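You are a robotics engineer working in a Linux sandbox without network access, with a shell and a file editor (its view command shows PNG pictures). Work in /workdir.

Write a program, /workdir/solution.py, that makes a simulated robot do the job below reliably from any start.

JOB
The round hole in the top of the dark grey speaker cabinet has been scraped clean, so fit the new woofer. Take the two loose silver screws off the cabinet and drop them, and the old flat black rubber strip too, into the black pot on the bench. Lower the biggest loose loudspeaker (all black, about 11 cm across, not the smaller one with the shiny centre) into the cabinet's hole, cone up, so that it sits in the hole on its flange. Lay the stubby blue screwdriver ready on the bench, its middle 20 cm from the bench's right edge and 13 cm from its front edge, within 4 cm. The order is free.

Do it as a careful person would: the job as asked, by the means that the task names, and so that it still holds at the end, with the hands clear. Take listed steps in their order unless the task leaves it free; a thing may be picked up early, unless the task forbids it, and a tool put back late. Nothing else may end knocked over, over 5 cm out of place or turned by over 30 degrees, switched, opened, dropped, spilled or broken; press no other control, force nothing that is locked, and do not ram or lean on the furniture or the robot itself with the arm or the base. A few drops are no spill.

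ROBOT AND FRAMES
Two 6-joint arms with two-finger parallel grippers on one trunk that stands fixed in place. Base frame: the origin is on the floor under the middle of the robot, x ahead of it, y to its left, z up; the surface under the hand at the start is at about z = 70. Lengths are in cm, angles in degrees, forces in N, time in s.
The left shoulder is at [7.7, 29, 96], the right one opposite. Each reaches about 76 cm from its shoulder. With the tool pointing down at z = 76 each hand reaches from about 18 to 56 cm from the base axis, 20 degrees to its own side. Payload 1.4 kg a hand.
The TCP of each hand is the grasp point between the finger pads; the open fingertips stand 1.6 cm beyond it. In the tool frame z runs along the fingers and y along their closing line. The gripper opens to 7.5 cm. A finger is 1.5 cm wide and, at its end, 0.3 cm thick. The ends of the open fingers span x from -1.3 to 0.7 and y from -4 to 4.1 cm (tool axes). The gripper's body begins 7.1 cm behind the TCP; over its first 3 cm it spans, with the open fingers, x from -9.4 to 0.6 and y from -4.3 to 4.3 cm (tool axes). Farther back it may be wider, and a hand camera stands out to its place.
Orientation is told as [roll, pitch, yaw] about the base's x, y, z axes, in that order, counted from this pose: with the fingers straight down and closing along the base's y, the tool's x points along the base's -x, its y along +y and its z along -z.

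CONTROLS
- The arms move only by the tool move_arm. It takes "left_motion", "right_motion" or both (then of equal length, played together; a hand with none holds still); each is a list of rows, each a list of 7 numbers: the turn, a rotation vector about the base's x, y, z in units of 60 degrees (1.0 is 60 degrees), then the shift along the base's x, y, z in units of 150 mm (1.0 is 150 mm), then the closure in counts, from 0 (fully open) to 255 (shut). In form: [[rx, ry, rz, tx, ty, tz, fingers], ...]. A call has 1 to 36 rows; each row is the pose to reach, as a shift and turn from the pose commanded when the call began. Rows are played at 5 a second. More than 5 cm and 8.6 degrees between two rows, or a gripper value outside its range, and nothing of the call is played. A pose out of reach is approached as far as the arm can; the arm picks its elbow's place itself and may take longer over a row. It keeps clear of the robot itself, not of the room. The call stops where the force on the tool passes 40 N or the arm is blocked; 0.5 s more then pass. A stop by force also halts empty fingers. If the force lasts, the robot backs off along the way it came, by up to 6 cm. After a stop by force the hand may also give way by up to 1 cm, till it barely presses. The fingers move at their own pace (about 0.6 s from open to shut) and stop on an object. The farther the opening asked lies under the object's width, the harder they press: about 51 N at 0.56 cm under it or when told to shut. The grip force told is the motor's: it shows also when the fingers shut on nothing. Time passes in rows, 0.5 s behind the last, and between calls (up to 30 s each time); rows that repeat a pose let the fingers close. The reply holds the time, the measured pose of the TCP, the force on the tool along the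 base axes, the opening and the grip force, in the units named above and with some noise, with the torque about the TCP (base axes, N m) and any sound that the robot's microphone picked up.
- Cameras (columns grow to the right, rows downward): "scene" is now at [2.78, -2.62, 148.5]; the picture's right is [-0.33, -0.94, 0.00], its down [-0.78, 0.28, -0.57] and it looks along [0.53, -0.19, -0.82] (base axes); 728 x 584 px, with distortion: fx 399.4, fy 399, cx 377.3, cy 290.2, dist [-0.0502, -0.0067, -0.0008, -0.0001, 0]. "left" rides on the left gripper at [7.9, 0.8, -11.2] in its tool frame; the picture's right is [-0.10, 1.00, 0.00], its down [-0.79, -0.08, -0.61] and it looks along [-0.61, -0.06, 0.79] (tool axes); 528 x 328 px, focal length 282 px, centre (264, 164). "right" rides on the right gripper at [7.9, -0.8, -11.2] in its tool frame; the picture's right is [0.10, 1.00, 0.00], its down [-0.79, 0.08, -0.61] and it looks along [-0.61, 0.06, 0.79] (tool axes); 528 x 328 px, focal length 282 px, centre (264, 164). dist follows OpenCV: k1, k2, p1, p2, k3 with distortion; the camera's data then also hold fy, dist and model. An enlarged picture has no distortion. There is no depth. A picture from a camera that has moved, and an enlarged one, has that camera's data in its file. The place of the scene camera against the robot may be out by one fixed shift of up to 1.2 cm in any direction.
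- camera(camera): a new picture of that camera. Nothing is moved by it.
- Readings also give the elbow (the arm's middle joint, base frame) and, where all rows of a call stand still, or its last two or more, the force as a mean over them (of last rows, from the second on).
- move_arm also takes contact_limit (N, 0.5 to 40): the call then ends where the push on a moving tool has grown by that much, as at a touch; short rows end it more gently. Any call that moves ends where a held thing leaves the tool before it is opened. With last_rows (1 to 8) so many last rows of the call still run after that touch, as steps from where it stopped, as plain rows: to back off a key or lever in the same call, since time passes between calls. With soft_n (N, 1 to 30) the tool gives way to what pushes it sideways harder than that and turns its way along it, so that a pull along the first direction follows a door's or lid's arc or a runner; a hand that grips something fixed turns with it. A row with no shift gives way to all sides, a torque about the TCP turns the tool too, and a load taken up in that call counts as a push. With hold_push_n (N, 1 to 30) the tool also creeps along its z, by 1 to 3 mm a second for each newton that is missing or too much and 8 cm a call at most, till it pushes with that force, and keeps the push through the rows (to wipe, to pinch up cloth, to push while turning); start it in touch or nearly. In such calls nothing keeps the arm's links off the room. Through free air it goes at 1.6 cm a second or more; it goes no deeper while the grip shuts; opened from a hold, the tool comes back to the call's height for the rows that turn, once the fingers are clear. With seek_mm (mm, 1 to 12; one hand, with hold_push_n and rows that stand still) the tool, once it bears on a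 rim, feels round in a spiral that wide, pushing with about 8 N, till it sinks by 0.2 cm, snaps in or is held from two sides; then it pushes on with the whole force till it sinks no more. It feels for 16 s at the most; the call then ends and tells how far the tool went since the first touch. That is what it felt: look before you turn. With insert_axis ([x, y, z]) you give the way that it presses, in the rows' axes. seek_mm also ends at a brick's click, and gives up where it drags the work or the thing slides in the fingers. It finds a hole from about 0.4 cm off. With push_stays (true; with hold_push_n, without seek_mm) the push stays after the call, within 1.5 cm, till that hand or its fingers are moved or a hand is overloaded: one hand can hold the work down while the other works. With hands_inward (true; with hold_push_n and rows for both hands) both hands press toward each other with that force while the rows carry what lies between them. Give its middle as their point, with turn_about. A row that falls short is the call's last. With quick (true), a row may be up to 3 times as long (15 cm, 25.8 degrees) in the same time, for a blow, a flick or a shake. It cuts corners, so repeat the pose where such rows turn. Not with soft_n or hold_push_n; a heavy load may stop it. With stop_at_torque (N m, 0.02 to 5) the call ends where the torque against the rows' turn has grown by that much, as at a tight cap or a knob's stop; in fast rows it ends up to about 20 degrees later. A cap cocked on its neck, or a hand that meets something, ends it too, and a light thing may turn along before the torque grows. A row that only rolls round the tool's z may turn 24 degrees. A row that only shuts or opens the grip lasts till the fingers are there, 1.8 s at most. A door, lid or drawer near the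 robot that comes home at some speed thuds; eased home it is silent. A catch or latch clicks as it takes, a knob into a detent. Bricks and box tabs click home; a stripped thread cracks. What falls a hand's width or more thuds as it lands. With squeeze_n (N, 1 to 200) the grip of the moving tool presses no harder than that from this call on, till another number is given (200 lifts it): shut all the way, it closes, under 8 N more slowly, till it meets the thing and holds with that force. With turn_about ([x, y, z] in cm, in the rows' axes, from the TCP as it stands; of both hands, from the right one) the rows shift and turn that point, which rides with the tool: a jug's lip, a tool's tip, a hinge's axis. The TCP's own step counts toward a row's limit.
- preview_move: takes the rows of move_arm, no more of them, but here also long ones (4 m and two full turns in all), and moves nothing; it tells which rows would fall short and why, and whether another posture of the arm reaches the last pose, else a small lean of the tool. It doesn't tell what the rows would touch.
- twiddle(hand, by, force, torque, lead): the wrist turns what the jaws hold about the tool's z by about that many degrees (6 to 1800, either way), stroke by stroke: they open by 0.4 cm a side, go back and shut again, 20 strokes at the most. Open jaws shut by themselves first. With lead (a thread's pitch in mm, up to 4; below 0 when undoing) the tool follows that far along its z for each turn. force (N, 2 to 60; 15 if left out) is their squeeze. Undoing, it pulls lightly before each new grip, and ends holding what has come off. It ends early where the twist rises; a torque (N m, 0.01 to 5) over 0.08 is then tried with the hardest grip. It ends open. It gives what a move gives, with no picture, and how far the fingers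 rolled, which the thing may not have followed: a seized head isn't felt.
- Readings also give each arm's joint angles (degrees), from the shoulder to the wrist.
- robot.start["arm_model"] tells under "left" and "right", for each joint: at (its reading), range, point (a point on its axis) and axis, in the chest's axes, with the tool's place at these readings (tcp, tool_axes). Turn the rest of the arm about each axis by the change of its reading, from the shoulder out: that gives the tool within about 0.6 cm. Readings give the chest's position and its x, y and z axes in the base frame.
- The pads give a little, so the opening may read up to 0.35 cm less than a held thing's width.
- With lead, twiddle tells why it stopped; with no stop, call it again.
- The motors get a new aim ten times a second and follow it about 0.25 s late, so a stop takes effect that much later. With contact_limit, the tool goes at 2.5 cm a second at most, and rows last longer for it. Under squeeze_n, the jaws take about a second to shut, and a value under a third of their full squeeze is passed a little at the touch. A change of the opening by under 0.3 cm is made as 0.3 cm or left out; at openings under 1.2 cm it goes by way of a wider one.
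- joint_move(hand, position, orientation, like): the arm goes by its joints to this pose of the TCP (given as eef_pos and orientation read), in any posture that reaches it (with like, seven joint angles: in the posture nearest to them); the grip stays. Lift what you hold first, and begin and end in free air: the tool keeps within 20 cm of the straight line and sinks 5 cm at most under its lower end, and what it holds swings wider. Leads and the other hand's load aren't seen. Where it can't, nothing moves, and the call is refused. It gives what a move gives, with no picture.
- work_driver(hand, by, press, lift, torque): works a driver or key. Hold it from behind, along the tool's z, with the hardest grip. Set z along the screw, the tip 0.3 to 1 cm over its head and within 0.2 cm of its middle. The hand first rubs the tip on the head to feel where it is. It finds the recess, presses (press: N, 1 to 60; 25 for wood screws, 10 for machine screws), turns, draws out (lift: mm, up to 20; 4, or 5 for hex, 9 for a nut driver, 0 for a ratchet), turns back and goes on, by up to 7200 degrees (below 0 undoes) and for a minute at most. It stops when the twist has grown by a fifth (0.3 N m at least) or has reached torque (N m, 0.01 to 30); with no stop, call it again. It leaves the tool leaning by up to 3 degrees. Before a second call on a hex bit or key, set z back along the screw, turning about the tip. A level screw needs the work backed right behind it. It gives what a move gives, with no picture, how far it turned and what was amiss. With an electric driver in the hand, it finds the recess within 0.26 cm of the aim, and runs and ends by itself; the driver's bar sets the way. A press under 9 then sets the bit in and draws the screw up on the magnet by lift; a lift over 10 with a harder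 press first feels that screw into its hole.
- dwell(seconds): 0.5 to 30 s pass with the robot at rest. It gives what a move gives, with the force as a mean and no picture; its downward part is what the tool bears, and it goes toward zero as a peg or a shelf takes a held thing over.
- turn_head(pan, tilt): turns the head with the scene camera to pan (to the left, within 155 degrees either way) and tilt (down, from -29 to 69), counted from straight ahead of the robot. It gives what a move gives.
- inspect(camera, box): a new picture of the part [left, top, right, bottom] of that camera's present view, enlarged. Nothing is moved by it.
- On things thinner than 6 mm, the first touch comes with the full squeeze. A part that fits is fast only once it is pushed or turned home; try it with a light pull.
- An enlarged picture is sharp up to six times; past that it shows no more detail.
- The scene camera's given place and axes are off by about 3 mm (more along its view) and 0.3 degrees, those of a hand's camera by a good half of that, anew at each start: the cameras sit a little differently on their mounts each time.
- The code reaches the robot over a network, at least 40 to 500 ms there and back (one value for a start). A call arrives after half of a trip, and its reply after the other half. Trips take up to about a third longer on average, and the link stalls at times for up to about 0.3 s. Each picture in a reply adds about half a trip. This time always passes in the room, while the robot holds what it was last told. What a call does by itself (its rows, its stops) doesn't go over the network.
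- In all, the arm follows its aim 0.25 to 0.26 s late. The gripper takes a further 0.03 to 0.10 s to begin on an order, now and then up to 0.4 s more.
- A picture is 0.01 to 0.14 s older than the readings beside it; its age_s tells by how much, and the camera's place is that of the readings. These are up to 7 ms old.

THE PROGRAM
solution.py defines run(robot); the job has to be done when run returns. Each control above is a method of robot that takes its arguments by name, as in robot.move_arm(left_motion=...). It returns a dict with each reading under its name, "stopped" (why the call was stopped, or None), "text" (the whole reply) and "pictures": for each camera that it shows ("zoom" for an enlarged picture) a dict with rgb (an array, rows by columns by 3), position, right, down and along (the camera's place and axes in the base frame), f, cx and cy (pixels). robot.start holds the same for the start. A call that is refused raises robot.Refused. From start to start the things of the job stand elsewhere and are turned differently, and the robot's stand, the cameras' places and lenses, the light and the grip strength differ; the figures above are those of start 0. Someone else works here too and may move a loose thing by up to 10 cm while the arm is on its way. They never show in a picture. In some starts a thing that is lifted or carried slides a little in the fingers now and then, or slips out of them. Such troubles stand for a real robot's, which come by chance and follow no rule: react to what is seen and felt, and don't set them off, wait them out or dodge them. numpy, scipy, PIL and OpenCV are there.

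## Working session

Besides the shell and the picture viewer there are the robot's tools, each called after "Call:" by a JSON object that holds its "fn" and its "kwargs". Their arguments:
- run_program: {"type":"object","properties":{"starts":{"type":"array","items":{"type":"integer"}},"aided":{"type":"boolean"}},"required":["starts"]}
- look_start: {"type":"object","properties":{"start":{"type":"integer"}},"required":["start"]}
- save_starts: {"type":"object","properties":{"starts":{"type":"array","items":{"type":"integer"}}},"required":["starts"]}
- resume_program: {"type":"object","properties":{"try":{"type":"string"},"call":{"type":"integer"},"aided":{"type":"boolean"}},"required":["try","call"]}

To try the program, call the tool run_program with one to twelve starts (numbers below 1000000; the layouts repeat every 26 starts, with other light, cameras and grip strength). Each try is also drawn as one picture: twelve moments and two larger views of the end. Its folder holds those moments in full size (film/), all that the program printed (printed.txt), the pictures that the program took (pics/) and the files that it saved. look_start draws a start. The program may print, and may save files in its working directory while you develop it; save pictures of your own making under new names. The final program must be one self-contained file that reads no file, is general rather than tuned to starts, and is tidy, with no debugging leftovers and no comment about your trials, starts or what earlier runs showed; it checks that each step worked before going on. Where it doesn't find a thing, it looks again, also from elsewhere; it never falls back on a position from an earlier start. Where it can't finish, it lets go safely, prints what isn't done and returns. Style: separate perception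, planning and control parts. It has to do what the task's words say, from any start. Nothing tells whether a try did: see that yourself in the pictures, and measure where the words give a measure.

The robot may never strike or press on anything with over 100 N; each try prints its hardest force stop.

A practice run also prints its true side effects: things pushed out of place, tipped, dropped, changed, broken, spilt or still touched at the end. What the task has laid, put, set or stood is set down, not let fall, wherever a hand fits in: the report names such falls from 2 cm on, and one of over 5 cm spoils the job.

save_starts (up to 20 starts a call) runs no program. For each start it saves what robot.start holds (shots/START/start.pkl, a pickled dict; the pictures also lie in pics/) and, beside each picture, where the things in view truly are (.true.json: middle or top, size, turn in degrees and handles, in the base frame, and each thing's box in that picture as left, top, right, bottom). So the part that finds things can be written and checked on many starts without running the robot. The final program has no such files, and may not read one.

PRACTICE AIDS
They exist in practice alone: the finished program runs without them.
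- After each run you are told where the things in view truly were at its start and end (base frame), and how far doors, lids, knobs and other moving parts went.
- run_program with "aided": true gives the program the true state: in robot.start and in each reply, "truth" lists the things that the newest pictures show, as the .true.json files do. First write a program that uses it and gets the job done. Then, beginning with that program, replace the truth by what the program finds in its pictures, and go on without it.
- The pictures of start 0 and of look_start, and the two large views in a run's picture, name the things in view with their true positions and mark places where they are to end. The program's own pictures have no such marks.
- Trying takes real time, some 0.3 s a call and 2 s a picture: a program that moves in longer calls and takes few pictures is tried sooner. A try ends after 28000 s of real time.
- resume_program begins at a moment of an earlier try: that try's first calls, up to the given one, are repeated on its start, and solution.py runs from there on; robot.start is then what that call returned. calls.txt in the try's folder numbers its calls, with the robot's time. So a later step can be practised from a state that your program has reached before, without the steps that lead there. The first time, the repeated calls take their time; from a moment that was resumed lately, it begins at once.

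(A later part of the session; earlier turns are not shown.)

View /tmp/m.png

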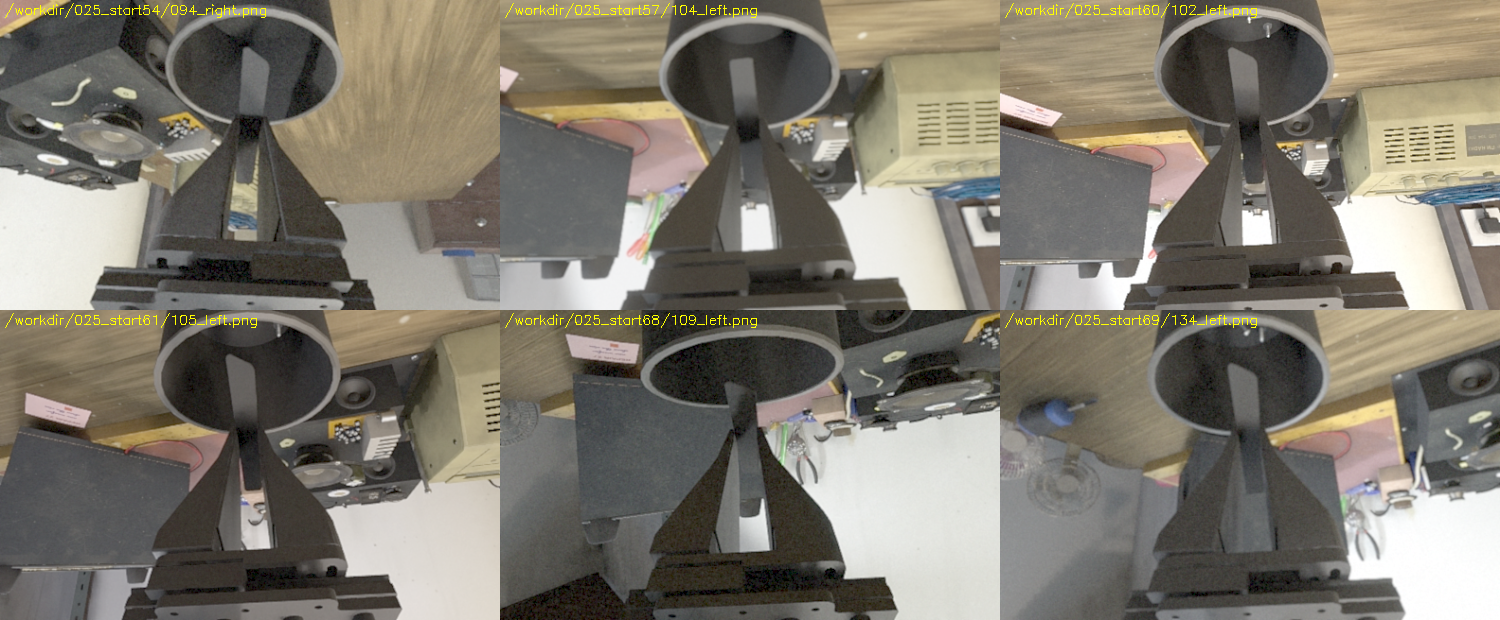

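Call:
{"fn": "run_program", "kwargs": {"starts": [78,79,81,83], "aided": true}}

```text
start 78: the program ran to its end; ended at 148 s after 71 calls; force stops 0; side effects: none; picture: runs/027_start78/film.png
truly, at the start (base frame, cm): black rubber strip middle [35.0, 5.2, 70.1], turned -161.0 degrees; new four-inch woofer middle [30.4, -7.2, 72.4], turned 78.0 degrees; round woofer hole top [63.8, -8.7, 82.3], turned -54.0 degrees; stubby screwdriver middle [41.0, -18.2, 71.6], turned -98.0 degrees; repair bench top top [56.5, 34.8, 70.0], turned -90.0 degrees; low black pot middle [50.0, 16.3, 74.3], turned 85.0 degrees; pink repair ticket middle [54.0, -3.8, 70.1], its own corners [[55.1, -0.2, 70.0], [50.3, -3.8, 70.0], [52.9, -7.4, 70.0], [57.7, -3.9, 70.0]], 100% lying open; terminal tag middle [61.4, 21.8, 75.1], turned -40.0 degrees; subwoofer cabinet middle [65.7, -7.3, 80.8], turned -54.0 degrees; amplifier board middle [60.6, 29.7, 76.6], turned -90.0 degrees; right bench drawer middle [37.5, 18.0, 59.7], slid to 0.0 (shut 0.0, open 28.0); three-inch woofer middle [64.9, 24.4, 76.7], turned -78.0 degrees; short cream wire middle [65.9, 20.1, 75.1], turned -90.0 degrees; radio volume knob middle [59.1, 41.0, 80.6], turned to 0.0 degrees (shut 0.0, open 270.0)
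truly, at the end (base frame, cm): black rubber strip middle [35.0, 5.2, 70.1], turned -161.0 degrees; old screw middle [68.2, -0.6, 87.1], turned -46.0 degrees; old screw middle [44.3, 3.8, 70.2], turned -146.0 degrees; new four-inch woofer middle [30.4, -7.2, 72.4], turned 78.0 degrees; round woofer hole top [63.8, -8.7, 82.3], turned -54.0 degrees; stubby screwdriver middle [41.0, -18.2, 71.6], turned -98.0 degrees; repair bench top top [56.5, 34.8, 70.0], turned -90.0 degrees; low black pot middle [50.0, 16.3, 74.3], turned 85.0 degrees; pink repair ticket middle [54.0, -3.8, 70.1], its own corners [[55.1, -0.2, 70.0], [50.3, -3.8, 70.0], [52.9, -7.4, 70.0], [57.7, -3.9, 70.0]], 100% lying open; subwoofer cabinet middle [65.7, -7.3, 80.8], turned -54.0 degrees; terminal tag middle [61.4, 21.8, 75.1], turned -40.0 degrees; short cream wire middle [65.9, 20.1, 75.1], turned -90.0 degrees; three-inch woofer middle [64.9, 24.4, 76.7], turned -78.0 degrees; right bench drawer middle [37.5, 18.0, 59.7], slid to 0.0 (shut 0.0, open 28.0); amplifier board middle [60.6, 29.7, 76.6], turned -90.0 degrees; square speaker box middle [65.5, 25.3, 72.6], turned -90.0 degrees
truly, parts that move: right bench drawer slides from 0 (shut) to 280 (open) mm: 0 at the start, 0 to 0 on the way, 0 at the end; radio volume knob turns from 0 (shut) to 270 (open) degrees: 0 at the start, 0 to 0 on the way, 0 at the end; lighter key slides from 0 (shut) to 4 (open) mm: -0 at the start, -0 to -0 on the way, -0 at the end; radio tuning knob turns from 0 (shut) to 270 (open) degrees: 0 at the start, 0 to 0 on the way, 0 at the end; radio tone knob turns from 0 (shut) to 270 (open) degrees: 0 at the start, 0 to 0 on the way, 0 at the end

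start 79: the program ran to its end; ended at 141 s after 71 calls; force stops 0; side effects: none; picture: runs/027_start79/film.png
truly, at the start (base frame, cm): black rubber strip middle [33.1, 24.3, 70.1], turned -108.0 degrees; new four-inch woofer middle [22.8, -3.0, 72.4], turned 20.0 degrees; stubby screwdriver middle [35.6, -20.9, 71.6], turned -45.0 degrees; repair bench top top [51.5, 34.8, 70.0], turned -90.0 degrees; low black pot middle [42.9, 26.1, 74.3], turned -29.0 degrees; pink repair ticket middle [49.0, -3.8, 70.1], its own corners [[50.1, -0.2, 70.0], [45.3, -3.7, 70.0], [47.9, -7.4, 70.0], [52.7, -3.9, 70.0]], 100% lying open; subwoofer cabinet middle [60.7, -7.3, 80.8], turned -54.0 degrees; amplifier board middle [55.6, 29.7, 76.6], turned -90.0 degrees
truly, at the end (base frame, cm): black rubber strip middle [33.1, 24.3, 70.1], turned -108.0 degrees; old screw middle [64.3, -1.2, 87.1], turned -120.0 degrees; old screw middle [38.0, 3.6, 70.2], turned -157.0 degrees; new four-inch woofer middle [22.8, -3.0, 72.4], turned 20.0 degrees; round woofer hole top [58.8, -8.7, 82.3], turned -54.0 degrees; stubby screwdriver middle [35.6, -20.9, 71.6], turned -45.0 degrees; repair bench top top [51.5, 34.8, 70.0], turned -90.0 degrees; pink repair ticket middle [49.0, -3.8, 70.1], its own corners [[50.1, -0.2, 70.0], [45.3, -3.7, 70.0], [47.9, -7.4, 70.0], [52.7, -3.9, 70.0]], 100% lying open; subwoofer cabinet middle [60.7, -7.3, 80.8], turned -54.0 degrees; low black pot middle [42.9, 26.1, 74.3], turned -29.0 degrees; terminal tag middle [56.4, 21.8, 75.1], turned -40.0 degrees; three-inch woofer middle [59.9, 24.4, 76.7], turned -78.0 degrees; amplifier board middle [55.6, 29.7, 76.6], turned -90.0 degrees; square speaker box middle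 [60.5, 25.3, 72.6], turned -90.0 degrees; black flat screwdriver middle [68.3, -22.6, 72.9], turned -83.0 degrees; white cable middle [76.1, 16.8, 73.8]
truly, parts that move: lighter key slides from 0 (shut) to 4 (open) mm: -0 at the start, -0 to -0 on the way, -0 at the end; radio tuning knob turns from 0 (shut) to 270 (open) degrees: 0 at the start, 0 to 0 on the way, 0 at the end; radio volume knob turns from 0 (shut) to 270 (open) degrees: 0 at the start, 0 to 0 on the way, 0 at the end; radio tone knob turns from 0 (shut) to 270 (open) degrees: 0 at the start, 0 to 0 on the way, 0 at the end

start 81: the program ran to its end; ended at 134 s after 65 calls; force stops 0; side effects: none; picture: runs/027_start81/film.png
truly, at the start (base frame, cm): black rubber strip middle [35.5, 23.3, 70.1], turned -100.0 degrees; new four-inch woofer middle [28.2, -9.6, 72.4], turned -65.0 degrees; round woofer hole top [63.8, -3.7, 82.3], turned -54.0 degrees; stubby screwdriver middle [40.9, -13.9, 71.6], turned 98.0 degrees; repair bench top top [56.5, 39.8, 70.0], turned -90.0 degrees; low black pot middle [47.4, 21.1, 74.3], turned 16.0 degrees; pink repair ticket middle [54.0, 1.2, 70.1], its own corners [[55.1, 4.8, 70.0], [50.3, 1.2, 70.0], [52.9, -2.4, 70.0], [57.7, 1.1, 70.0]], 100% lying open; subwoofer cabinet middle [65.7, -2.3, 80.8], turned -54.0 degrees; terminal tag middle [61.4, 26.8, 75.1], turned -40.0 degrees; right bench drawer middle [37.5, 23.0, 59.7], slid to 0.0 (shut 0.0, open 28.0); amplifier board middle [60.6, 34.7, 76.6], turned -90.0 degrees
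truly, at the end (base frame, cm): black rubber strip middle [35.5, 23.3, 70.1], turned -100.0 degrees; old screw middle [68.3, 4.8, 87.6], turned -92.0 degrees; old screw middle [48.6, 13.1, 70.2], turned 130.0 degrees; new four-inch woofer middle [28.2, -9.6, 72.4], turned -65.0 degrees; round woofer hole top [63.8, -3.6, 82.3], turned -54.0 degrees; stubby screwdriver middle [40.9, -13.9, 71.6], turned 98.0 degrees; repair bench top top [56.5, 39.8, 70.0], turned -90.0 degrees; low black pot middle [47.4, 21.1, 74.3], turned 16.0 degrees; pink repair ticket middle [54.0, 1.2, 70.1], its own corners [[55.1, 4.8, 70.0], [50.3, 1.2, 70.0], [52.9, -2.4, 70.0], [57.7, 1.1, 70.0]], 100% lying open; subwoofer cabinet middle [65.7, -2.2, 80.8], turned -54.0 degrees; black speaker wire middle [65.9, 10.9, 72.4]; red speaker wire middle [66.0, 10.5, 72.3]; three-inch woofer middle [64.9, 29.4, 76.7], turned -78.0 degrees; amplifier board middle [60.6, 34.7, 76.6], turned -90.0 degrees; square speaker box middle [65.5, 30.3, 72.6], turned -90.0 degrees; right bench drawer middle [37.5, 23.0, 59.7], slid to 0.0 (shut 0.0, open 28.0)
truly, parts that move: right bench drawer slides from 0 (shut) to 280 (open) mm: 0 at the start, 0 to 0 on the way, 0 at the end; lighter key slides from 0 (shut) to 4 (open) mm: -0 at the start, -0 to -0 on the way, -0 at the end

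start 83: the program ran to its end; ended at 151 s after 68 calls; force stops 0; side effects: none; picture: runs/027_start83/film.png
truly, at the start (base frame, cm): black rubber strip middle [37.6, 14.6, 70.1], turned 142.0 degrees; new four-inch woofer middle [31.9, -3.1, 72.4], turned -124.0 degrees; stubby screwdriver middle [47.2, -13.4, 71.6], turned -63.0 degrees; repair bench top top [61.5, 39.8, 70.0], turned -90.0 degrees; low black pot middle [52.9, 28.0, 74.3], turned 67.0 degrees; iron socket switch middle [27.2, -5.0, 61.1], turned to -12.0 degrees (shut -12.0, open 12.0); right bench drawer middle [42.5, 23.0, 59.7], slid to 0.0 (shut 0.0, open 28.0); pink repair ticket middle [59.0, 1.2, 70.1], its own corners [[60.1, 4.8, 70.0], [55.3, 1.2, 70.0], [57.9, -2.4, 70.0], [62.7, 1.1, 70.0]], 100% lying open
truly, at the end (base frame, cm): black rubber strip middle [37.6, 14.6, 70.1], turned 142.0 degrees; old screw middle [72.6, 4.8, 87.1], turned -174.0 degrees; old screw middle [47.9, 8.1, 70.2], turned 171.0 degrees; new four-inch woofer middle [31.9, -3.1, 72.4], turned -124.0 degrees; round woofer hole top [68.8, -3.7, 82.3], turned -54.0 degrees; stubby screwdriver middle [47.2, -13.4, 71.6], turned -63.0 degrees; repair bench top top [61.5, 39.8, 70.0], turned -90.0 degrees; pink repair ticket middle [59.0, 1.2, 70.1], its own corners [[60.1, 4.8, 70.0], [55.3, 1.2, 70.0], [57.9, -2.4, 70.0], [62.7, 1.1, 70.0]], 100% lying open; subwoofer cabinet middle [70.7, -2.3, 80.8], turned -54.0 degrees; low black pot middle [52.9, 28.0, 74.3], turned 67.0 degrees; three-inch woofer middle [69.9, 29.4, 76.7], turned -78.0 degrees; right bench drawer middle [42.5, 23.0, 59.7], slid to 0.0 (shut 0.0, open 28.0); amplifier board middle [65.6, 34.7, 76.6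], turned -90.0 degrees; square speaker box middle [70.5, 30.3, 72.6], turned -90.0 degrees; iron socket switch middle [27.2, -5.0, 61.1], turned to -12.0 degrees (shut -12.0, open 12.0); black flat screwdriver middle [78.3, -17.6, 72.9], turned -83.0 degrees
truly, parts that move: iron socket switch turns from -12 (shut) to 12 (open) degrees: -12 at the start, -12 to -12 on the way, -12 at the end; right bench drawer slides from 0 (shut) to 280 (open) mm: 0 at the start, 0 to 0 on the way, 0 at the end; lighter key slides from 0 (shut) to 4 (open) mm: -0 at the start, -0 to -0 on the way, -0 at the end; radio tuning knob turns from 0 (shut) to 270 (open) degrees: 0 at the start, 0 to 0 on the way, 0 at the end; radio tone knob turns from 0 (shut) to 270 (open) degrees: 0 at the start, 0 to 0 on the way, 0 at the end; radio volume knob turns from 0 (shut) to 270 (open) degrees: 0 at the start, 0 to 0 on the way, 0 at the end
```

```bash
cd /workdir && wc -l src/*.py && cat src/6_job.py
```

```text
  214 src/1_geometry.py
  412 src/2_perception.py
  309 src/3_planning.py
  156 src/4_control.py
   96 src/5_skills.py
  333 src/6_job.py
 1520 total
# --------------------------------------------------------------------------
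# The job
# --------------------------------------------------------------------------

SCREW_COUNT = 2
DRIVER_PLACE, DRIVER_TOLERANCE = {"front edge": 13.0, "right edge": 20.0}, 2.0


class Step:
    """A step of the job: a thing is taken and put in its place until a look shows that it is done."""
    name = aim = ""
    attempts = 4

    def __init__(self, worker):
        self.worker, self.rig, self.scene = worker, worker.rig, worker.scene
        self.arm, self.failures = None, 0
        self.origin, self.grip = None, None     # where the thing was taken from, and the tool's pose in its frame

    def finish(self):
        """Tells whether the step is done in the end."""
        for attempt in range(self.attempts + 1):
            try:
                if self.done():
                    return True
                if attempt < self.attempts:
                    self.take()
                    self.deliver()
            except Failed as trouble:
                print(f"{self.name}: {trouble}")
                self.failures += 1
                self.let_go()
            self.arm = None
        return False

    def deliver(self):
        for _ in range(2):
            try:
                return self.put()
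            except Failed as trouble:
                if not self.arm.holding:
                    raise
                print(f"{self.name}: {trouble}")
                self.arm.shift(7 * UP)
        return self.put()

    def let_go(self):
        """Leave the hand empty and clear, whatever it was doing."""
        for _ in range(3):
            with suppress(Failed):
                if self.arm and self.arm.holding:
                    self.set_down()
                elif self.arm:
                    self.withdraw()
                return

    def choose(self, options):
        """The best way to take the thing; after repeated failures, one of the next best."""
        chance, spread = np.random.default_rng(self.failures), 2.0 * (self.failures > 1)
        return cheapest(((cost + spread * chance.random(), way) for cost, way in options), "reach it")

    def close_in(self, pattern, gap):
        """Look at the thing with the hand's camera, and return the grasp as that camera sees it."""
        known = self.scene.poses[self.name]
        self.worker.travel(self.arm, viewing(known.p, (known @ self.grip).R, CLOSE_VIEW))
        for seen in find_on_bench(self.rig.look(self.arm.hand), pattern, known.p, 4.5):
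            spin = wrap(seen.yaw - known.yaw, pattern.period)
            if abs(spin) < 15:
                self.origin = Pose.level(seen.p, known.yaw + spin)
                self.arm.open(gap)
                return self.origin @ self.grip
        raise Failed("it is not where it was")

    def withdraw(self):
        self.arm.open(max(self.arm.asked_gap, min(self.arm.gap + 1, FULL_GAP)))
        self.arm.follow([backed_off(self.arm.pose, 3), backed_off(self.arm.pose, 4).shifted(3 * UP)], 0.4)

    def space(self):
        return Space(self.arm.hand, self.scene.blocks(), self.arm.gap + 2, ("bench", self.name))

    def resting_options(self):
        return [(cost + length(spot - self.origin.p) / 20, pose) for spot in self.scene.free_spots()
                for cost, pose in laying_options(self.space(), self.origin, self.grip, spot)]

    def set_down(self):
        self.lay(cheapest(self.resting_options(), "set it down"))

    def lay(self, pose):
        arm = self.arm
        self.worker.travel(arm, (pose @ self.grip).shifted(6 * UP), 0.7)
        arm.move((pose @ self.grip).shifted(2 * UP), 0.3)
        arm.touch()
        arm.open(arm.gap + 2)
        self.scene.poses[self.name] = pose
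        arm.shift(7 * UP, 0.3)


class IntoPot(Step):
    """Something is dropped into the pot. It counts once the fingers have let it go inside the rim."""
    dropped = 0
    drop_lean, drop_point = 30, FINGERTIP
    pot_lost = False

    def put(self):
        arm = self.arm
        if self.pot_lost:
            self.worker.survey("pot")
        pot = self.scene.poses["pot"]
        axes = cheapest(drop_options(self.scene, arm.hand, self.drop_lean), "reach the pot")
        self.worker.travel(arm, over_pot(pot, axes))
        for height in (3, -2):
            pot = fit_ring(self.rig.look(arm.hand), pot, POT_RING, reach=4.5)
            self.pot_lost = not pot
            if self.pot_lost:
                raise Failed("the pot is not where it was")
            pot = arm.level(pot, pot.yaw)
            arm.move(tool_at(pot.p + height * UP, axes, self.drop_point), 0.6, tries=1)
        arm.open(arm.gap + 1.5)
        self.dropped += 1
        arm.shift(9 * UP)


class Screws(IntoPot):
    name, aim, attempts = "screw", "both screws in the pot", 7
    loose = ()

    def done(self):
        self.worker.survey("pot", "cabinet")
        cabinet = self.scene.poses["cabinet"]
        self.loose = screws_on_cabinet(self.rig.look_closely("scene", cabinet.p, 13), cabinet)
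        if not self.loose and self.dropped < SCREW_COUNT:
            raise Failed("can't find a screw")
        return not self.loose

    def take(self):
        screw, *others = self.loose
        cabinet = self.scene.poses["cabinet"]
        hand, axes = self.choose(screw_options(self.scene, screw, others))
        arm = self.arm = self.worker.ready(hand, SCREW_GAP)
        self.worker.travel(arm, plan_overlook(self.scene, hand, (cabinet.p + screw.head) / 2, bearing(axes[:, 2]), 28))
        on_cabinet = cabinet.local(screw.head)
        seen = fit_ring(self.rig.look_closely(hand, cabinet.p, 9), cabinet, HOLE_RING, reach=4.5)
        if not seen:
            raise Failed("the cabinet is not where it was")
        seen = arm.level(seen, seen.yaw)
        head = seen.apply(on_cabinet)
        if screw.upright:
            arm.move(screw_view(head, axes), 0.6)
            view = self.rig.look_closely(hand, head, 3)
            head = sight_screw(view, head, 1.5)
            if head is None:
                raise Failed("it is not where it was")
            seen = seen @ Pose.level((0, 0, 0), bearing(seen.local(head)) - bearing(on_cabinet))
            head = view.origin + unit(head - view.origin) * length(seen.apply(on_cabinet) - view.origin)
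        grasp = screw_grasp(replace(screw, head=head), axes)
        if screw.upright:
            arm.move(backed_off(grasp, 2).shifted(0.7 * UP), 0.2)
            arm.move(grasp, 0.15, pace=0.15)
        else:
            arm.move(grasp.shifted(1.5 * UP), 0.15)
            arm.touch()
        arm.grip(1.6)
        self.origin = Pose.level(at_height(head, BENCH_Z + 0.3))
        self.grip = Pose(at_height(grasp.p - head, -(axes @ FINGER_CORNER)[2]), axes)
        lifted = arm.pose.shifted(5 * UP)
        arm.follow([lifted, lifted.shifted(-10 * heading(self.scene.bench.yaw))], 0.6)     # away from the hole


class Strip(IntoPot):
    name, aim = "strip", "the rubber strip in the pot"

    def done(self):
        return self.name not in self.worker.survey("pot", *([] if self.dropped else [self.name]))

    def take(self):
        strip = self.scene.poses[self.name]
        hand, self.grip = self.choose(strip_options(self.scene, strip))
        arm = self.arm = self.worker.ready(hand)
        arm.move(self.close_in(STRIP, STRIP_GAP).shifted(2 * UP), 0.3)
        arm.touch()
        arm.open(1.8)
        arm.touch()
        arm.grip(1.7, GENTLE_SQUEEZE)
        self.drop_lean = np.clip(40 - np.degrees(np.arcsin(self.grip.R[2, 0])), 30, 50)    # so that it goes in end first
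        self.drop_point = (FINGERTIP + self.grip.inverse().p) / 2
        arm.shift(6 * UP)


class Woofer(Step):
    name, aim = "woofer", "the woofer in the cabinet's hole"
    skew = roll = 0
    released = False

    def done(self):
        if self.released:
            self.released = False
            self.worker.park()
            cabinet = self.scene.poses["cabinet"]
            seen = fit_woofer(self.rig.look_closely("scene", cabinet.p, 11), spun(cabinet.shifted(0.3 * UP), 45), 4)
            if seen and length(seen.p - cabinet.p) < 1.5 and seen.tilt < 5:
                return True
        self.worker.survey("cabinet", self.name)
        return False

    def take(self):
        woofer = self.origin = self.scene.poses[self.name]
        hand, self.grip, self.skew, self.roll, lift = self.choose(woofer_options(self.scene, woofer))
        arm = self.arm = self.worker.ready(hand)
        self.worker.travel(arm, woofer_view(woofer, woofer @ self.grip))
        seen = seek_woofer(self.rig.look_closely(hand, woofer.p, 11), woofer)
        if not seen:
            raise Failed("it is not where it was")
        grasp = arm.level(seen, woofer.yaw) @ self.grip
        arm.open(WOOFER_GAP)
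        self.worker.travel(arm, backed_off(grasp, 3), 0.6)
        arm.settle(backed_off(grasp, 3), 0.3)
        arm.move(grasp, 0.3, pace=0.2, tries=2)
        self.pinch()
        del self.scene.poses[self.name]
        arm.shift(13 * lift, 0.3)

    def pinch(self):
        """Shut the fingers on the flat ear; while they stay wide they are on the basket, and back off."""
        arm = self.arm
        for _ in range(5):
            arm.grip(WOOFER_GAP)
            if arm.gap < 0.55:
                return
            arm.open(arm.gap + 0.6)
            arm.move(arm.pose.shifted(-0.5 * unit(at_height(arm.pose.R[:, 2], 0))), 0.2, tries=2)
        raise Failed("the fingers don't find its ear")

    def sight(self):
        """Look at the woofer, which may have slid in the fingers, with the head camera.

        Returns its middle in the tool's frame.
        """
        tool = self.arm.pose
        view = self.rig.look_closely("scene", tool.apply(woofer_in_hand(self.skew, self.roll).p), 11)
        for swivel in (0, -35, 35, -70, 70):
            priors = [tool @ woofer_in_hand(self.skew + swivel + more, self.roll, droop)
                      for more in range(-18, 19, 3) for droop in (0, 4, 8)]
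            seen = fit_woofer(view, priors, tilt_doubt=2, place_doubt=0.7)
            if seen:
                self.skew += swivel - wrap(seen.yaw - priors[len(priors) // 2].yaw)
                return tool.local(seen.p)
        raise Failed("it can't be seen in the fingers")

    def hover(self):
        """Bring the woofer over the hole. Returns the tool's axes for seating it, and its middle in the tool's frame."""
        arm, load = self.arm, woofer_load(self.skew, self.roll)
        seats = seating_options(self.scene, arm.hand, self.skew, self.roll)
        seat = cheapest(coming_from(arm.pose, arm.hand, seats), "seat it from this grasp")
        self.worker.travel(arm, plan_showing(self.scene, arm.hand, seat.shifted(11 * UP), load), 0.5, load)
        middle = self.sight()
        if length(arm.pose.p - seat.p) > 15:
            self.worker.travel(arm, seat.shifted(11 * UP), 0.5, load)
        return seat.R, middle

    def put(self):
        arm, skew = self.arm, self.skew
        if not any(seating_options(self.scene, arm.hand, skew, self.roll)):
            self.set_down()
            return
        axes, middle = self.hover()
        if abs(self.skew - skew) > 15:
            axes, middle = self.hover()
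        seat = tool_at(self.scene.poses["cabinet"].p, axes, middle)
        for height in (10, 6.5, 3.5, 1.2):
            arm.move(seat.shifted(height * UP), 0.4, pace=0.2, tries=1)
            if length(arm.pose.p - seat.shifted(height * UP).p) > 2:
                raise Failed("it does not go down into the hole")
        self.release()
        self.released = True

    def release(self):
        """Lower the hand till it bears no weight, and slide the fingers off the ear."""
        arm = self.arm
        arm.shift(-3.2 * UP, 0.15)
        arm.open(1.3)
        back = -unit(at_height(arm.pose.R[:, 2], 0))
        arm.shift(4 * back, 0.08)
        arm.shift(6 * UP + back)

    def set_down(self):
        """Stand the woofer where it is easy to take to the cabinet."""
        def options():
            places = sorted(self.resting_options(), key=lambda option: option[0])
            for cost, pose in takewhile(lambda option: np.isfinite(option[0]), places[:60:3]):
                yield cost + min((cost for cost, _ in woofer_options(self.scene, pose)), default=2 * SECOND_GRASP), pose

        arm, pose = self.arm, cheapest(options(), "set it down")
        self.worker.travel(arm, (pose @ self.grip).shifted(10 * UP), 0.5, woofer_load(self.skew, self.roll))
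        arm.move((pose @ self.grip).shifted(3.5 * UP), 1.0, pace=0.2, tries=1)
        self.scene.poses[self.name] = pose
        self.release()


class Screwdriver(Step):
    name, aim = "screwdriver", "the screwdriver in its place on the bench"
    offset = None       # from where the survey saw the screwdriver to where the hand found it

    def done(self):
        self.worker.survey(*EDGES, self.name)
        return length((self.scene.poses[self.name].p - self.scene.bench.point(DRIVER_PLACE))[:2]) < DRIVER_TOLERANCE

    def take(self):
        driver = self.scene.poses[self.name]
        hand, self.grip = self.choose(screwdriver_options(self.scene, driver, self.scene.bench.point(DRIVER_PLACE)))
        arm = self.arm = self.worker.ready(hand)
        grasp = self.close_in(DRIVER, DRIVER_GAP)
        self.offset = self.origin.p - driver.p
        arm.move(backed_off(grasp, 4), 0.3)
        arm.move(backed_off(grasp, 0.5), 0.5, pace=0.2, tries=1)
        arm.touch()
        arm.shift(0.5 * UP)
        arm.grip(4.2)
        del self.scene.poses[self.name]
        arm.shift(7 * UP)

    def put(self):
        goal = self.scene.bench.point(DRIVER_PLACE) + self.offset
        self.lay(cheapest(laying_options(self.space(), self.origin, self.grip, goal), "lay it in its place"))


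def run(robot):
    worker = Worker(robot)
    steps = [step(worker) for step in (Screws, Strip, Woofer, Screwdriver)]
    for _ in range(2):
        steps = [step for step in steps if not step.finish()]
    with suppress(Failed):
        worker.park()
    for step in steps:
        print("Not done:", step.aim)
```

```bash
cd /workdir && cat src/2_perception.py
```

```text
# --------------------------------------------------------------------------
# Perception: from pictures to poses
# --------------------------------------------------------------------------

LIGHT, COOL, GREEN = range(3)   # channels: log brightness, log blue over red, log green over red


class View:
    """A picture with its camera. Whatever lies behind the given solids is masked out.

    doubts tells by how much things may seem tilted, and too high or low,
    because the camera is not quite where it is said to be.
    """

    def __init__(self, camera, picture, solids, doubts):
        self.camera = camera
        self.tilt_doubt, self.height_doubt = doubts
        self.origin = np.array(picture["position"], float)
        self.axes = np.array([picture[name] for name in ("right", "down", "along")], float)
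        self.focal = np.array([picture["f"], picture.get("fy", picture["f"])])
        self.centre = np.array([picture["cx"], picture["cy"]])
        self.distortion = np.array(picture.get("dist", np.zeros(5)), float)
        self.rgb = np.asarray(picture["rgb"], np.float32)
        self.size = np.array(self.rgb.shape[1::-1])
        self.hidden = np.zeros(self.rgb.shape[:2], np.uint8)
        for points, radius in solids:
            pixels = self.project(points[:, None] + circle(radius, 8) @ self.axes).reshape(-1, 2)
            pixels = pixels[np.isfinite(pixels[:, 0])].clip(-30000, 30000)
            if len(pixels) > 2:
                cv2.fillConvexPoly(self.hidden, cv2.convexHull(pixels.astype(np.int32)), 1)

    def project(self, points):
        """Pixels of points; NaN for those behind the camera."""
        x, y, z = np.moveaxis((np.asarray(points, float) - self.origin) @ self.axes.T, -1, 0)
        z = np.where(z > 0.5, z, np.nan)
        x, y = x / z, y / z
        k1, k2, p1, p2, k3 = self.distortion
        r2 = np.minimum(x * x + y * y, 2.5)
        radial = 1 + r2 * (k1 + r2 * (k2 + r2 * k3))
        bent = (x * radial + 2 * p1 * x * y + p2 * (r2 + 2 * x * x),
                y * radial + 2 * p2 * x * y + p1 * (r2 + 2 * y * y))
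        return np.stack(bent, -1) * self.focal + self.centre

    def rays(self, pixels):
        flat = (np.asarray(pixels, float) - self.centre) / self.focal
        flat = cv2.undistortPoints(flat.reshape(-1, 1, 2), np.eye(3), self.distortion).reshape(flat.shape)
        return unit(flat @ self.axes[:2] + self.axes[2])

    def onto(self, point, z):
        """Where the line of sight to point is at height z."""
        return self.origin + (point - self.origin) * (z - self.origin[2]) / (point[2] - self.origin[2])

    def scale(self, point):
        """Pixels per cm at point."""
        return self.focal[0] / max((point - self.origin) @ self.axes[2], 1.0)

    def channels(self, blur):
        red, green, blue = np.moveaxis(cv2.GaussianBlur(self.rgb, (0, 0), max(blur, 0.5)) + 6, -1, 0)
        image = np.log(np.dstack([(red + green + blue) / 3, blue / red, green / red]))
        image[self.hidden > 0] = np.nan
        return image

    def plan(self, frame, reach, cell):
        """The channels on a square grid in the xy plane of frame, indexed [x, y], and the grid's points."""
        steps = cell * np.arange(-round(reach / cell), round(reach / cell) + 1)
        points = frame.apply(np.stack(np.meshgrid(steps, steps, [0.0], indexing="ij"), -1)[:, :, 0])
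        return sample(self.channels(0.4 * cell * self.scale(frame.p)), self.project(points)), points


def sample(image, pixels):
    """Values of image at a two-dimensional array of pixels; NaN outside it."""
    pixels = np.nan_to_num(pixels, nan=-9.0).clip(-9, 9999).astype(np.float32)
    return cv2.remap(image, pixels, None, cv2.INTER_LINEAR, borderValue=(np.nan,) * 3)


def woody(plan):
    """Which cells of a plan have the colour of the bench's wood."""
    warm = plan[..., COOL] < -0.2
    hue = plan[..., GREEN] - 0.3 * plan[..., COOL]
    usual = hue[warm & (abs(hue) < 0.12)]
    return warm & (abs(hue - (np.median(usual) if usual.size else 0)) < 0.06)


@dataclass(frozen=True)
class Pattern:
    """How a thing looks in a plane, at height z if the plane is level.

    A probe is (channel, contrast, spot, places beside it): the spot exceeds
    all those places by the contrast. The look repeats after a turn by period.
    """
    z: float
    period: float
    probes: list
    least_score: float = 0.6
    cell: float = 0.25


def ring_pattern(z, radius):
    return Pattern(z, 0, [(LIGHT, 0.3, radius * u, [(radius - 0.9) * u, (radius + 0.9) * u])
                          for u in circle(1, 28)[:, :2]]
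                   + [(LIGHT, 0.7, radius * u, [0.6 * radius * u]) for u in circle(1, 20)[:, :2]], 0.5)


HOLE = ring_pattern(CABINET_Z, HOLE_RING)
POT = ring_pattern(POT_Z, POT_RING)
WOOFER = Pattern(BENCH_Z + WOOFER_HEIGHT, 0,
                 [(COOL, 0.35, r * u, [6.5 * u]) for u in circle(1, 24)[:, :2] for r in (3.0, 5.0)], 0.5, 0.4)
STRIP = Pattern(BENCH_Z + 0.2, 180,
                [(COOL, 0.35, (x, 0), [(x, -1.2), (x, 1.2)]) for x in np.linspace(-3.2, 3.2, 9)]
                + [(COOL, 0.35, (3.3 * end, 0), [(4.6 * end, 0)]) for end in (-1, 1)])
DRIVER = Pattern(BENCH_Z + DRIVER_RADIUS + 0.3, 360,
                 [(COOL, 0.35, (x, y), [(-2.0, y)]) for x in (-4.1, 0.15) for y in (-0.7, 0, 0.7)]
                 + [(COOL, 0.8, (x, 0), [(x, -2.6), (x, 2.6), (end, 0.8), (end, -0.8)])
                    for x, end in ((-4.1, -5.6), (0.15, 1.8))]
                 + [(COOL, 0.3, (-2.0, y), [(-2.0, 2.4 * y)]) for y in (-1.1, 1.1)]
                 + [(COOL, 0.2, (x, 0), [(x, -0.9), (x, 0.9)]) for x in (1.8, 2.8, 3.8)])
SCREW = Pattern(0.3, 360,   # the head at the origin, the shank along x
                [(LIGHT, 0.5, (0, y), [(0, -0.58), (0, 0.58), (-0.6, 0)]) for y in (-0.18, 0, 0.18)]
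                + [(LIGHT, 0.35, (x, 0), [(x, -0.4), (x, 0.4)]) for x in (0.55, 0.7, 0.85)], 0.55, 0.07)


def match(view, pattern, frame, reach, allowed=None, yaws=None):
    """Poses in the xy plane of frame, within reach, at which the pattern shows; best first.

    allowed(plan, points) may rule out places.
    """
    cell = pattern.cell
    margin = 2 + round(max(length(np.array(probe[3])).max() for probe in pattern.probes) / cell)
    plan, points = view.plan(frame, reach + margin * cell, cell)
    layers, core = np.moveaxis(plan, -1, 0).copy(), np.s_[margin:-margin, margin:-margin]
    size = len(points) - 2 * margin
    if yaws is None:
        yaws = np.arange(0, pattern.period or 1, 7.5)
    scores = np.zeros((len(yaws), size, size), np.float32)

    def around(channel, offset):
        i, j = margin + np.rint(offset / cell).astype(int)
        return layers[channel, i:i + size, j:j + size]

    for score, yaw in zip(scores, yaws):
        spin = turn("z", yaw)[:2, :2]
        for channel, contrast, spot, beside in pattern.probes:
            excess = around(channel, spin @ spot) - np.max([around(channel, spin @ b) for b in beside], axis=0)
            score += np.where(np.isnan(excess), 0.3, np.tanh(1.5 * excess / contrast).clip(-0.3))
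    scores /= len(pattern.probes)
    if allowed:
        scores *= allowed(plan, points)[core]

    points = points[core]
    while scores.max() > pattern.least_score:
        k, i, j = np.unravel_index(scores.argmax(), scores.shape)
        close = length(points - points[i, j]) < max(0.8 * margin * cell, 1.3)
        turns = wrap(yaws - yaws[k], pattern.period or 360)
        weight = (scores[:, close] - scores[k, i, j] + 0.08).clip(0) * (abs(turns) < 30)[:, None]
        weight /= weight.sum()
        yield Pose(weight.sum(0) @ points[close], frame.R @ turn("z", yaws[k] + weight.sum(1) @ turns))
        scores[:, close] = 0


def find_on_bench(view, pattern, near, reach, area=None):
    """Level poses at which the pattern shows with bare wood about it; best first."""
    def allowed(plan, points):
        wood, seen = (ndimage.uniform_filter(cells.astype(float), round(16 / pattern.cell))
                      for cells in (woody(plan), np.isfinite(plan[..., LIGHT])))
        return (wood > (0.25 if pattern is WOOFER else 0.4) * seen) & (area(points) if area else True)

    return match(view, pattern, Pose.level(at_height(near, pattern.z)), reach, allowed)


@dataclass
class Bench:
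    """The direction from the bench's front to its back, and a point on each edge seen so far."""
    yaw: float = 0.0
    edges: dict = field(default_factory=dict)

    def inward(self, edge):
        return heading(self.yaw + EDGES[edge])

    def holds(self, points, margin):
        return np.all([(points - point) @ self.inward(edge) > margin for edge, point in self.edges.items()], axis=0)

    def point(self, distances):
        """The point at the given distances from the edges."""
        return BENCH_Z * UP + sum((self.edges[edge] @ self.inward(edge) + distance) * self.inward(edge)
                                  for edge, distance in distances.items())


def bench_yaw(view, near):
    """The direction from the robot across the bench, square to the wood's grain."""
    plan, _ = view.plan(Pose.level(at_height(near, BENCH_Z)), 22, 0.2)
    bare = ndimage.binary_erosion(ndimage.median_filter(woody(plan), 5), iterations=5)
    slope_x, slope_y = np.gradient(plan[..., LIGHT])
    slopes = np.nan_to_num(slope_x + 1j * slope_y)[bare]
    return float(np.degrees(np.angle(np.sum(slopes ** 2 / (abs(slopes) + 0.01)))) / 2)


def find_edge(view, near, inward, reach):
    """A pose on the straight line where the wood's warm colour ends, x pointing onto the wood; or None."""
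    best, best_support, cell = None, 9.0, 0.25
    for yaw in bearing(inward) + np.arange(-6, 6.1, 0.75):
        plan, points = view.plan(Pose.level(at_height(near, BENCH_Z), yaw), reach, cell)
        band = cv2.blur(np.nan_to_num(plan), (7, 3))
        unseen = ndimage.maximum_filter(np.isnan(plan[..., COOL]), (17, 7))
        wood = np.roll(ndimage.uniform_filter(woody(plan).astype(float), (12, 7)), -8, 0) > 0.7
        sharp, lasting = (np.roll(band, cells, 0) - np.roll(band, -cells, 0) for cells in (2, 7))
        step = np.minimum(sharp[..., COOL] + 0.15 * abs(sharp[..., LIGHT]), 2 * lasting[..., COOL])
        votes = (1.7 * np.tanh(step / 0.15).clip(0) - 0.7) * (wood & ~unseen)
        row = 15 + votes[15:-15].sum(1).argmax()
        if votes[row].sum() * cell > best_support:
            best_support = votes[row].sum() * cell
            best = Pose.level(np.average(points[row], 0, votes[row].clip(0)), yaw)
    return best


def fit_pose(prior, errors, doubts, guess):
    """The pose that makes errors(pose) small, ignoring stray ones; doubts is how large its step from prior may be."""
    result = least_squares(lambda step: np.r_[errors(prior.moved(step)), step / doubts],
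                           prior.step_to(guess), loss="soft_l1", x_scale=[5, 5, 5, 1, 1, 1], max_nfev=40)
    return prior.moved(result.x)


def fit_ring(view, prior, radius, reach=1.4):
    """The pose of a pale ring that shows within reach of prior, or None."""
    scale, outward = view.scale(prior.p), circle(1, 60)
    flattening = max(abs(unit(view.origin - prior.p) @ prior.R[:, 2]), 0.15)
    light = view.channels(0.1 * scale * flattening)[..., LIGHT].copy()

    shifts = np.array(list(product(np.arange(-reach, reach, 0.16), np.arange(-reach, reach, 0.16 * flattening))))
    pose, most = None, 0
    for tilt in view.tilt_doubt * np.arange(-2, 3):
        tilted = prior.moved(np.r_[tilt * unit(np.cross(UP, view.origin - prior.p)), 0, 0, 0])
        inner, middle, outer = (sample(light, view.project(tilted.apply(r * outward)) + scale * shifts[:, None])
                                for r in (radius - 0.8, radius, radius + 0.8))
        support = np.nan_to_num(np.tanh((middle - np.maximum(inner, outer)) / 0.3)).clip(0).sum(1)
        if support.max() >= most:
            pose, most = tilted.shifted(shifts[support.argmax()] @ view.axes[:2]), support.max()

    for window in (1.0, 0.6, 0.4):
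        offsets = np.arange(-window - 0.5, window + 0.51, 0.05)
        pixels = view.project(pose.apply(outward[:, None] * (radius + offsets)[:, None]))
        across = sample(light, pixels)
        ridge = np.nan_to_num(across[:, 10:-10] - np.maximum(across[:, :-20], across[:, 20:]))
        seen = ridge.max(1) > 0.12
        if seen.sum() < 22:
            return None
        weight = (ridge - 0.5 * ridge.max(1, keepdims=True)).clip(0)[seen]
        found = (np.nan_to_num(pixels[seen, 10:-10]) * weight[..., None]).sum(1) / weight.sum(1, keepdims=True)
        ring = view.project(pose.apply(radius * outward))
        normals = unit(np.roll(ring, 1, 0) - np.roll(ring, -1, 0))[seen, ::-1] * (1, -1)

        def errors(trial):
            misses = view.project(trial.apply(radius * outward[seen])) - found
            return np.nan_to_num((misses * normals).sum(1) / max(0.07 * scale, 0.55), nan=9.0)

        pose = fit_pose(prior, errors, (view.tilt_doubt, view.tilt_doubt, 0.01, 5, 5, view.height_doubt), pose)
    return pose if (abs(errors(pose)) < 1.3).sum() >= max(22, 0.7 * seen.sum()) else None


def find_ring(view, pattern, radius, near, reach):
    """The pose of a pale ring within reach of the pose near, turned like it; or None."""
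    for rise in (0, -view.height_doubt, view.height_doubt):
        for rough in match(view, pattern, Pose.level(at_height(near.p, pattern.z + rise), near.yaw), reach):
            pose = fit_ring(view, rough, radius)
            if pose and pose.tilt < 12 and abs(pose.p[2] - pattern.z) < 3.5:
                return pose
    return None


def cabinet_yaw(view, hole):
    """The turn about the hole at which the cabinet's outline and dark feet fit best."""
    image = view.channels(0.07 * view.scale(hole))
    outline = [((x, side * CABINET_HALF_WIDTH, 0.2), (0, side, 0))
               for x in np.linspace(-4, 8.5, 12) for side in (-1, 1)]
    outline += [((x, y, 0.2), (np.sign(x), 0, 0)) for x in CABINET_X for y in np.linspace(-4.5, 4.5, 12)]
    edge, outward = np.moveaxis(np.array(outline, float), 1, 0)
    feet = np.array([[(x, y, 0.3) for x, y in CABINET_FEET]])
    panel = np.nanmedian(sample(image, view.project(hole + circle(6.8, 40)[None]))[..., LIGHT])

    def score(yaw):
        pose = Pose.level(hole, yaw)
        inside, outside = sample(image, view.project(pose.apply([edge - 0.3 * outward, edge + 0.3 * outward])))
        darkness = panel - sample(image, view.project(pose.apply(feet)))[..., LIGHT]
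        return (np.nan_to_num(np.tanh(length(inside - outside) / 0.4)).mean()
                + 0.5 * np.nan_to_num(np.tanh(darkness / 0.4)).mean())

    return max(np.arange(0, 360, 1.5), key=score)


def ring_kernel(inner, outer, cell):
    steps = cell * np.arange(-round(outer / cell), round(outer / cell) + 1)
    radii = np.hypot(*np.meshgrid(steps, steps))
    kernel = ((inner <= radii) & (radii <= outer)).astype(np.float32)
    return kernel / kernel.sum()


def eyelet_spots(view, plane, grey):
    """Places and strengths of the small pale rings on an even, grey ground in a plane."""
    cell = 0.05
    plan, points = view.plan(plane, 10, cell)
    plan = np.nan_to_num(plan - grey, nan=2.0)
    ring, ground = ring_kernel(0.12, 0.26, cell), ring_kernel(0.34, 0.48, cell)
    around = cv2.filter2D(plan, -1, ground)
    uneven = cv2.filter2D(plan[..., LIGHT] ** 2, -1, ground) - around[..., LIGHT] ** 2
    paler = np.tanh(cv2.morphologyEx(plan[..., LIGHT], cv2.MORPH_TOPHAT, np.ones((13, 13), np.uint8)) / 0.35)
    shape = cv2.filter2D(paler, -1, ring) - cv2.filter2D(paler, -1, ground)
    strength = (shape - 0.5 * np.sqrt(uneven.clip(0)) - length(around[..., COOL:])
                - (abs(around[..., LIGHT]) - 0.5).clip(0))
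    peaks = (shape == cv2.dilate(shape, np.ones((11, 11), np.uint8))) & (strength > 0.1)
    slopes = np.stack(np.gradient(shape), -1)[peaks]
    bends = np.stack([ndimage.correlate1d(shape, (-1, 2, -1), axis) for axis in (0, 1)], -1)[peaks]
    return points[peaks] + cell * slopes / (bends + 1e-6) @ plane.R[:, :2].T, strength[peaks]


def fit_woofer(view, priors, tilt_doubt, place_doubt=3.0):
    """The woofer's pose near one of the priors, from the silver eyelets in at least three of its ears; or None."""
    doubts = np.array([tilt_doubt, tilt_doubt, 30, place_doubt, place_doubt, view.height_doubt])
    middle, eyelets = priors[len(priors) // 2], circle(EYELET_RADIUS, 4)
    scale = view.scale(middle.p)
    image = view.channels(0.1 * scale)

    def colours(pose, radii):
        values = sample(image, view.project(pose.apply([circle(radius, 36) for radius in radii]))).reshape(-1, 3)
        return values[np.isfinite(values[:, LIGHT])]

    cone = colours(middle, (2.0, 3.0, 4.0))
    if len(cone) < 30:
        return None
    grey = np.median(cone, axis=0)
    spots, strengths = eyelet_spots(view, middle, grey)
    spots, pairings = view.project(spots), {}
    for prior in priors:
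        gaps = spots[:, None] - np.nan_to_num(view.project(prior.apply(eyelets)), nan=-999.0)
        for shift in gaps[length(gaps) < 3.2 * scale]:
            merit = strengths[:, None] * (1 - (length(gaps - shift) / (0.9 * scale)) ** 2).clip(0)
            chosen = tuple(np.where(merit.max(0) > 0, merit.argmax(0), -1))
            if chosen.count(-1) <= 1 and merit.max(0).sum() > pairings.get(chosen, (0,))[0]:
                pairings[chosen] = merit.max(0).sum(), prior

    best, best_merit = None, 0.4
    for chosen, (_, prior) in pairings.items():
        used = np.array(chosen) >= 0
        found = np.array(chosen)[used]

        def errors(trial):
            misses = view.project(trial.apply(eyelets[used])) - spots[found]
            return np.nan_to_num(misses, nan=999.0).ravel() / (0.025 * scale)

        pose = fit_pose(prior, errors, doubts, prior)
        strain = np.sum(np.r_[errors(pose) / 3, prior.step_to(pose) / doubts] ** 2)
        rim = length((colours(pose, (4.4, 5.3)) - grey) * (0.2, 1, 1))
        merit = strengths[found].sum() - 0.02 * strain - 2 * np.mean(rim > 0.2)
        if merit > best_merit:
            best, best_merit = pose, merit
    return best


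def spun(pose, reach):
    """The pose in steps of a turn about its z, by up to reach either way."""
    return [pose @ Pose.level((0, 0, 0), spin) for spin in range(-reach, reach + 1, 3)]


def seek_woofer(view, prior):
    """The woofer's pose where prior may be several cm out, or None."""
    fits = (fit_woofer(view, spun(prior.shifted(shift @ view.axes), 12), view.tilt_doubt)
            for shift in (np.zeros(3), *circle(3, 6)))
    return next(filter(None, fits), None)


def confirm(view, pattern, near):
    """The pose of a thing on the bench if it shows clearly in a close view, else None."""
    if pattern is not WOOFER:
        return next(find_on_bench(view, replace(pattern, least_score=0.8), near, 4), None)
    rough = next(find_on_bench(view, pattern, near, 4), None)
    pose = rough and fit_woofer(view, spun(rough, 45), view.tilt_doubt)
    return pose if pose and pose.tilt < 12 and length(pose.p - rough.p) < 4 else None


@dataclass(frozen=True, eq=False)
class Screw:
    """The middle of a screw's head, the height of what it rests on, and whether it stands on its tip."""
    head: np.ndarray
    ground: float
    upright: bool


def find_screws(view, surface, reach, allowed):
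    """The screws on a surface. One that stands looks like one that lies with its tip toward the camera."""
    screws = []
    for pose in match(view, SCREW, surface.shifted(SCREW.z * UP), reach, allowed):
        upright = abs(wrap(pose.yaw - bearing(view.origin - pose.p))) < 12
        head = view.onto(pose.p, surface.p[2] + SCREW_HEAD) if upright else pose.p
        screws.append(Screw(head, surface.p[2], upright))
    return screws


def screws_on_cabinet(view, cabinet):
    def pale_on_panel(plan, points):
        x, y, _ = np.moveaxis(cabinet.local(points), -1, 0)
        panel = ((CABINET_X[0] + 0.5 < x) & (x < CABINET_X[1] - 0.5) & (abs(y) < CABINET_HALF_WIDTH - 0.5)
                 & (np.hypot(x, y) > HOLE_RING + 0.6))
        light, cool, _ = np.moveaxis(plan - np.nanmedian(plan[panel], axis=0), -1, 0)
        return panel & (cv2.blur(light, (5, 5)) > 0.35) & (cool > -0.4)

    return find_screws(view, cabinet @ Pose.level((np.mean(CABINET_X), 0, 0)), 10.5, pale_on_panel)


def sight_screw(view, head, reach):
    """Where an upright screw's head is, seen from the side, if it is as far away as head; or None."""
    sight = unit(at_height(view.origin - head, 0))
    facing = Pose(head, np.c_[-UP, np.cross(UP, sight), sight])
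    pose = next(match(view, SCREW, facing, reach, yaws=np.array([-6.0, 0.0, 6.0])), None)
    return pose and pose.p
```

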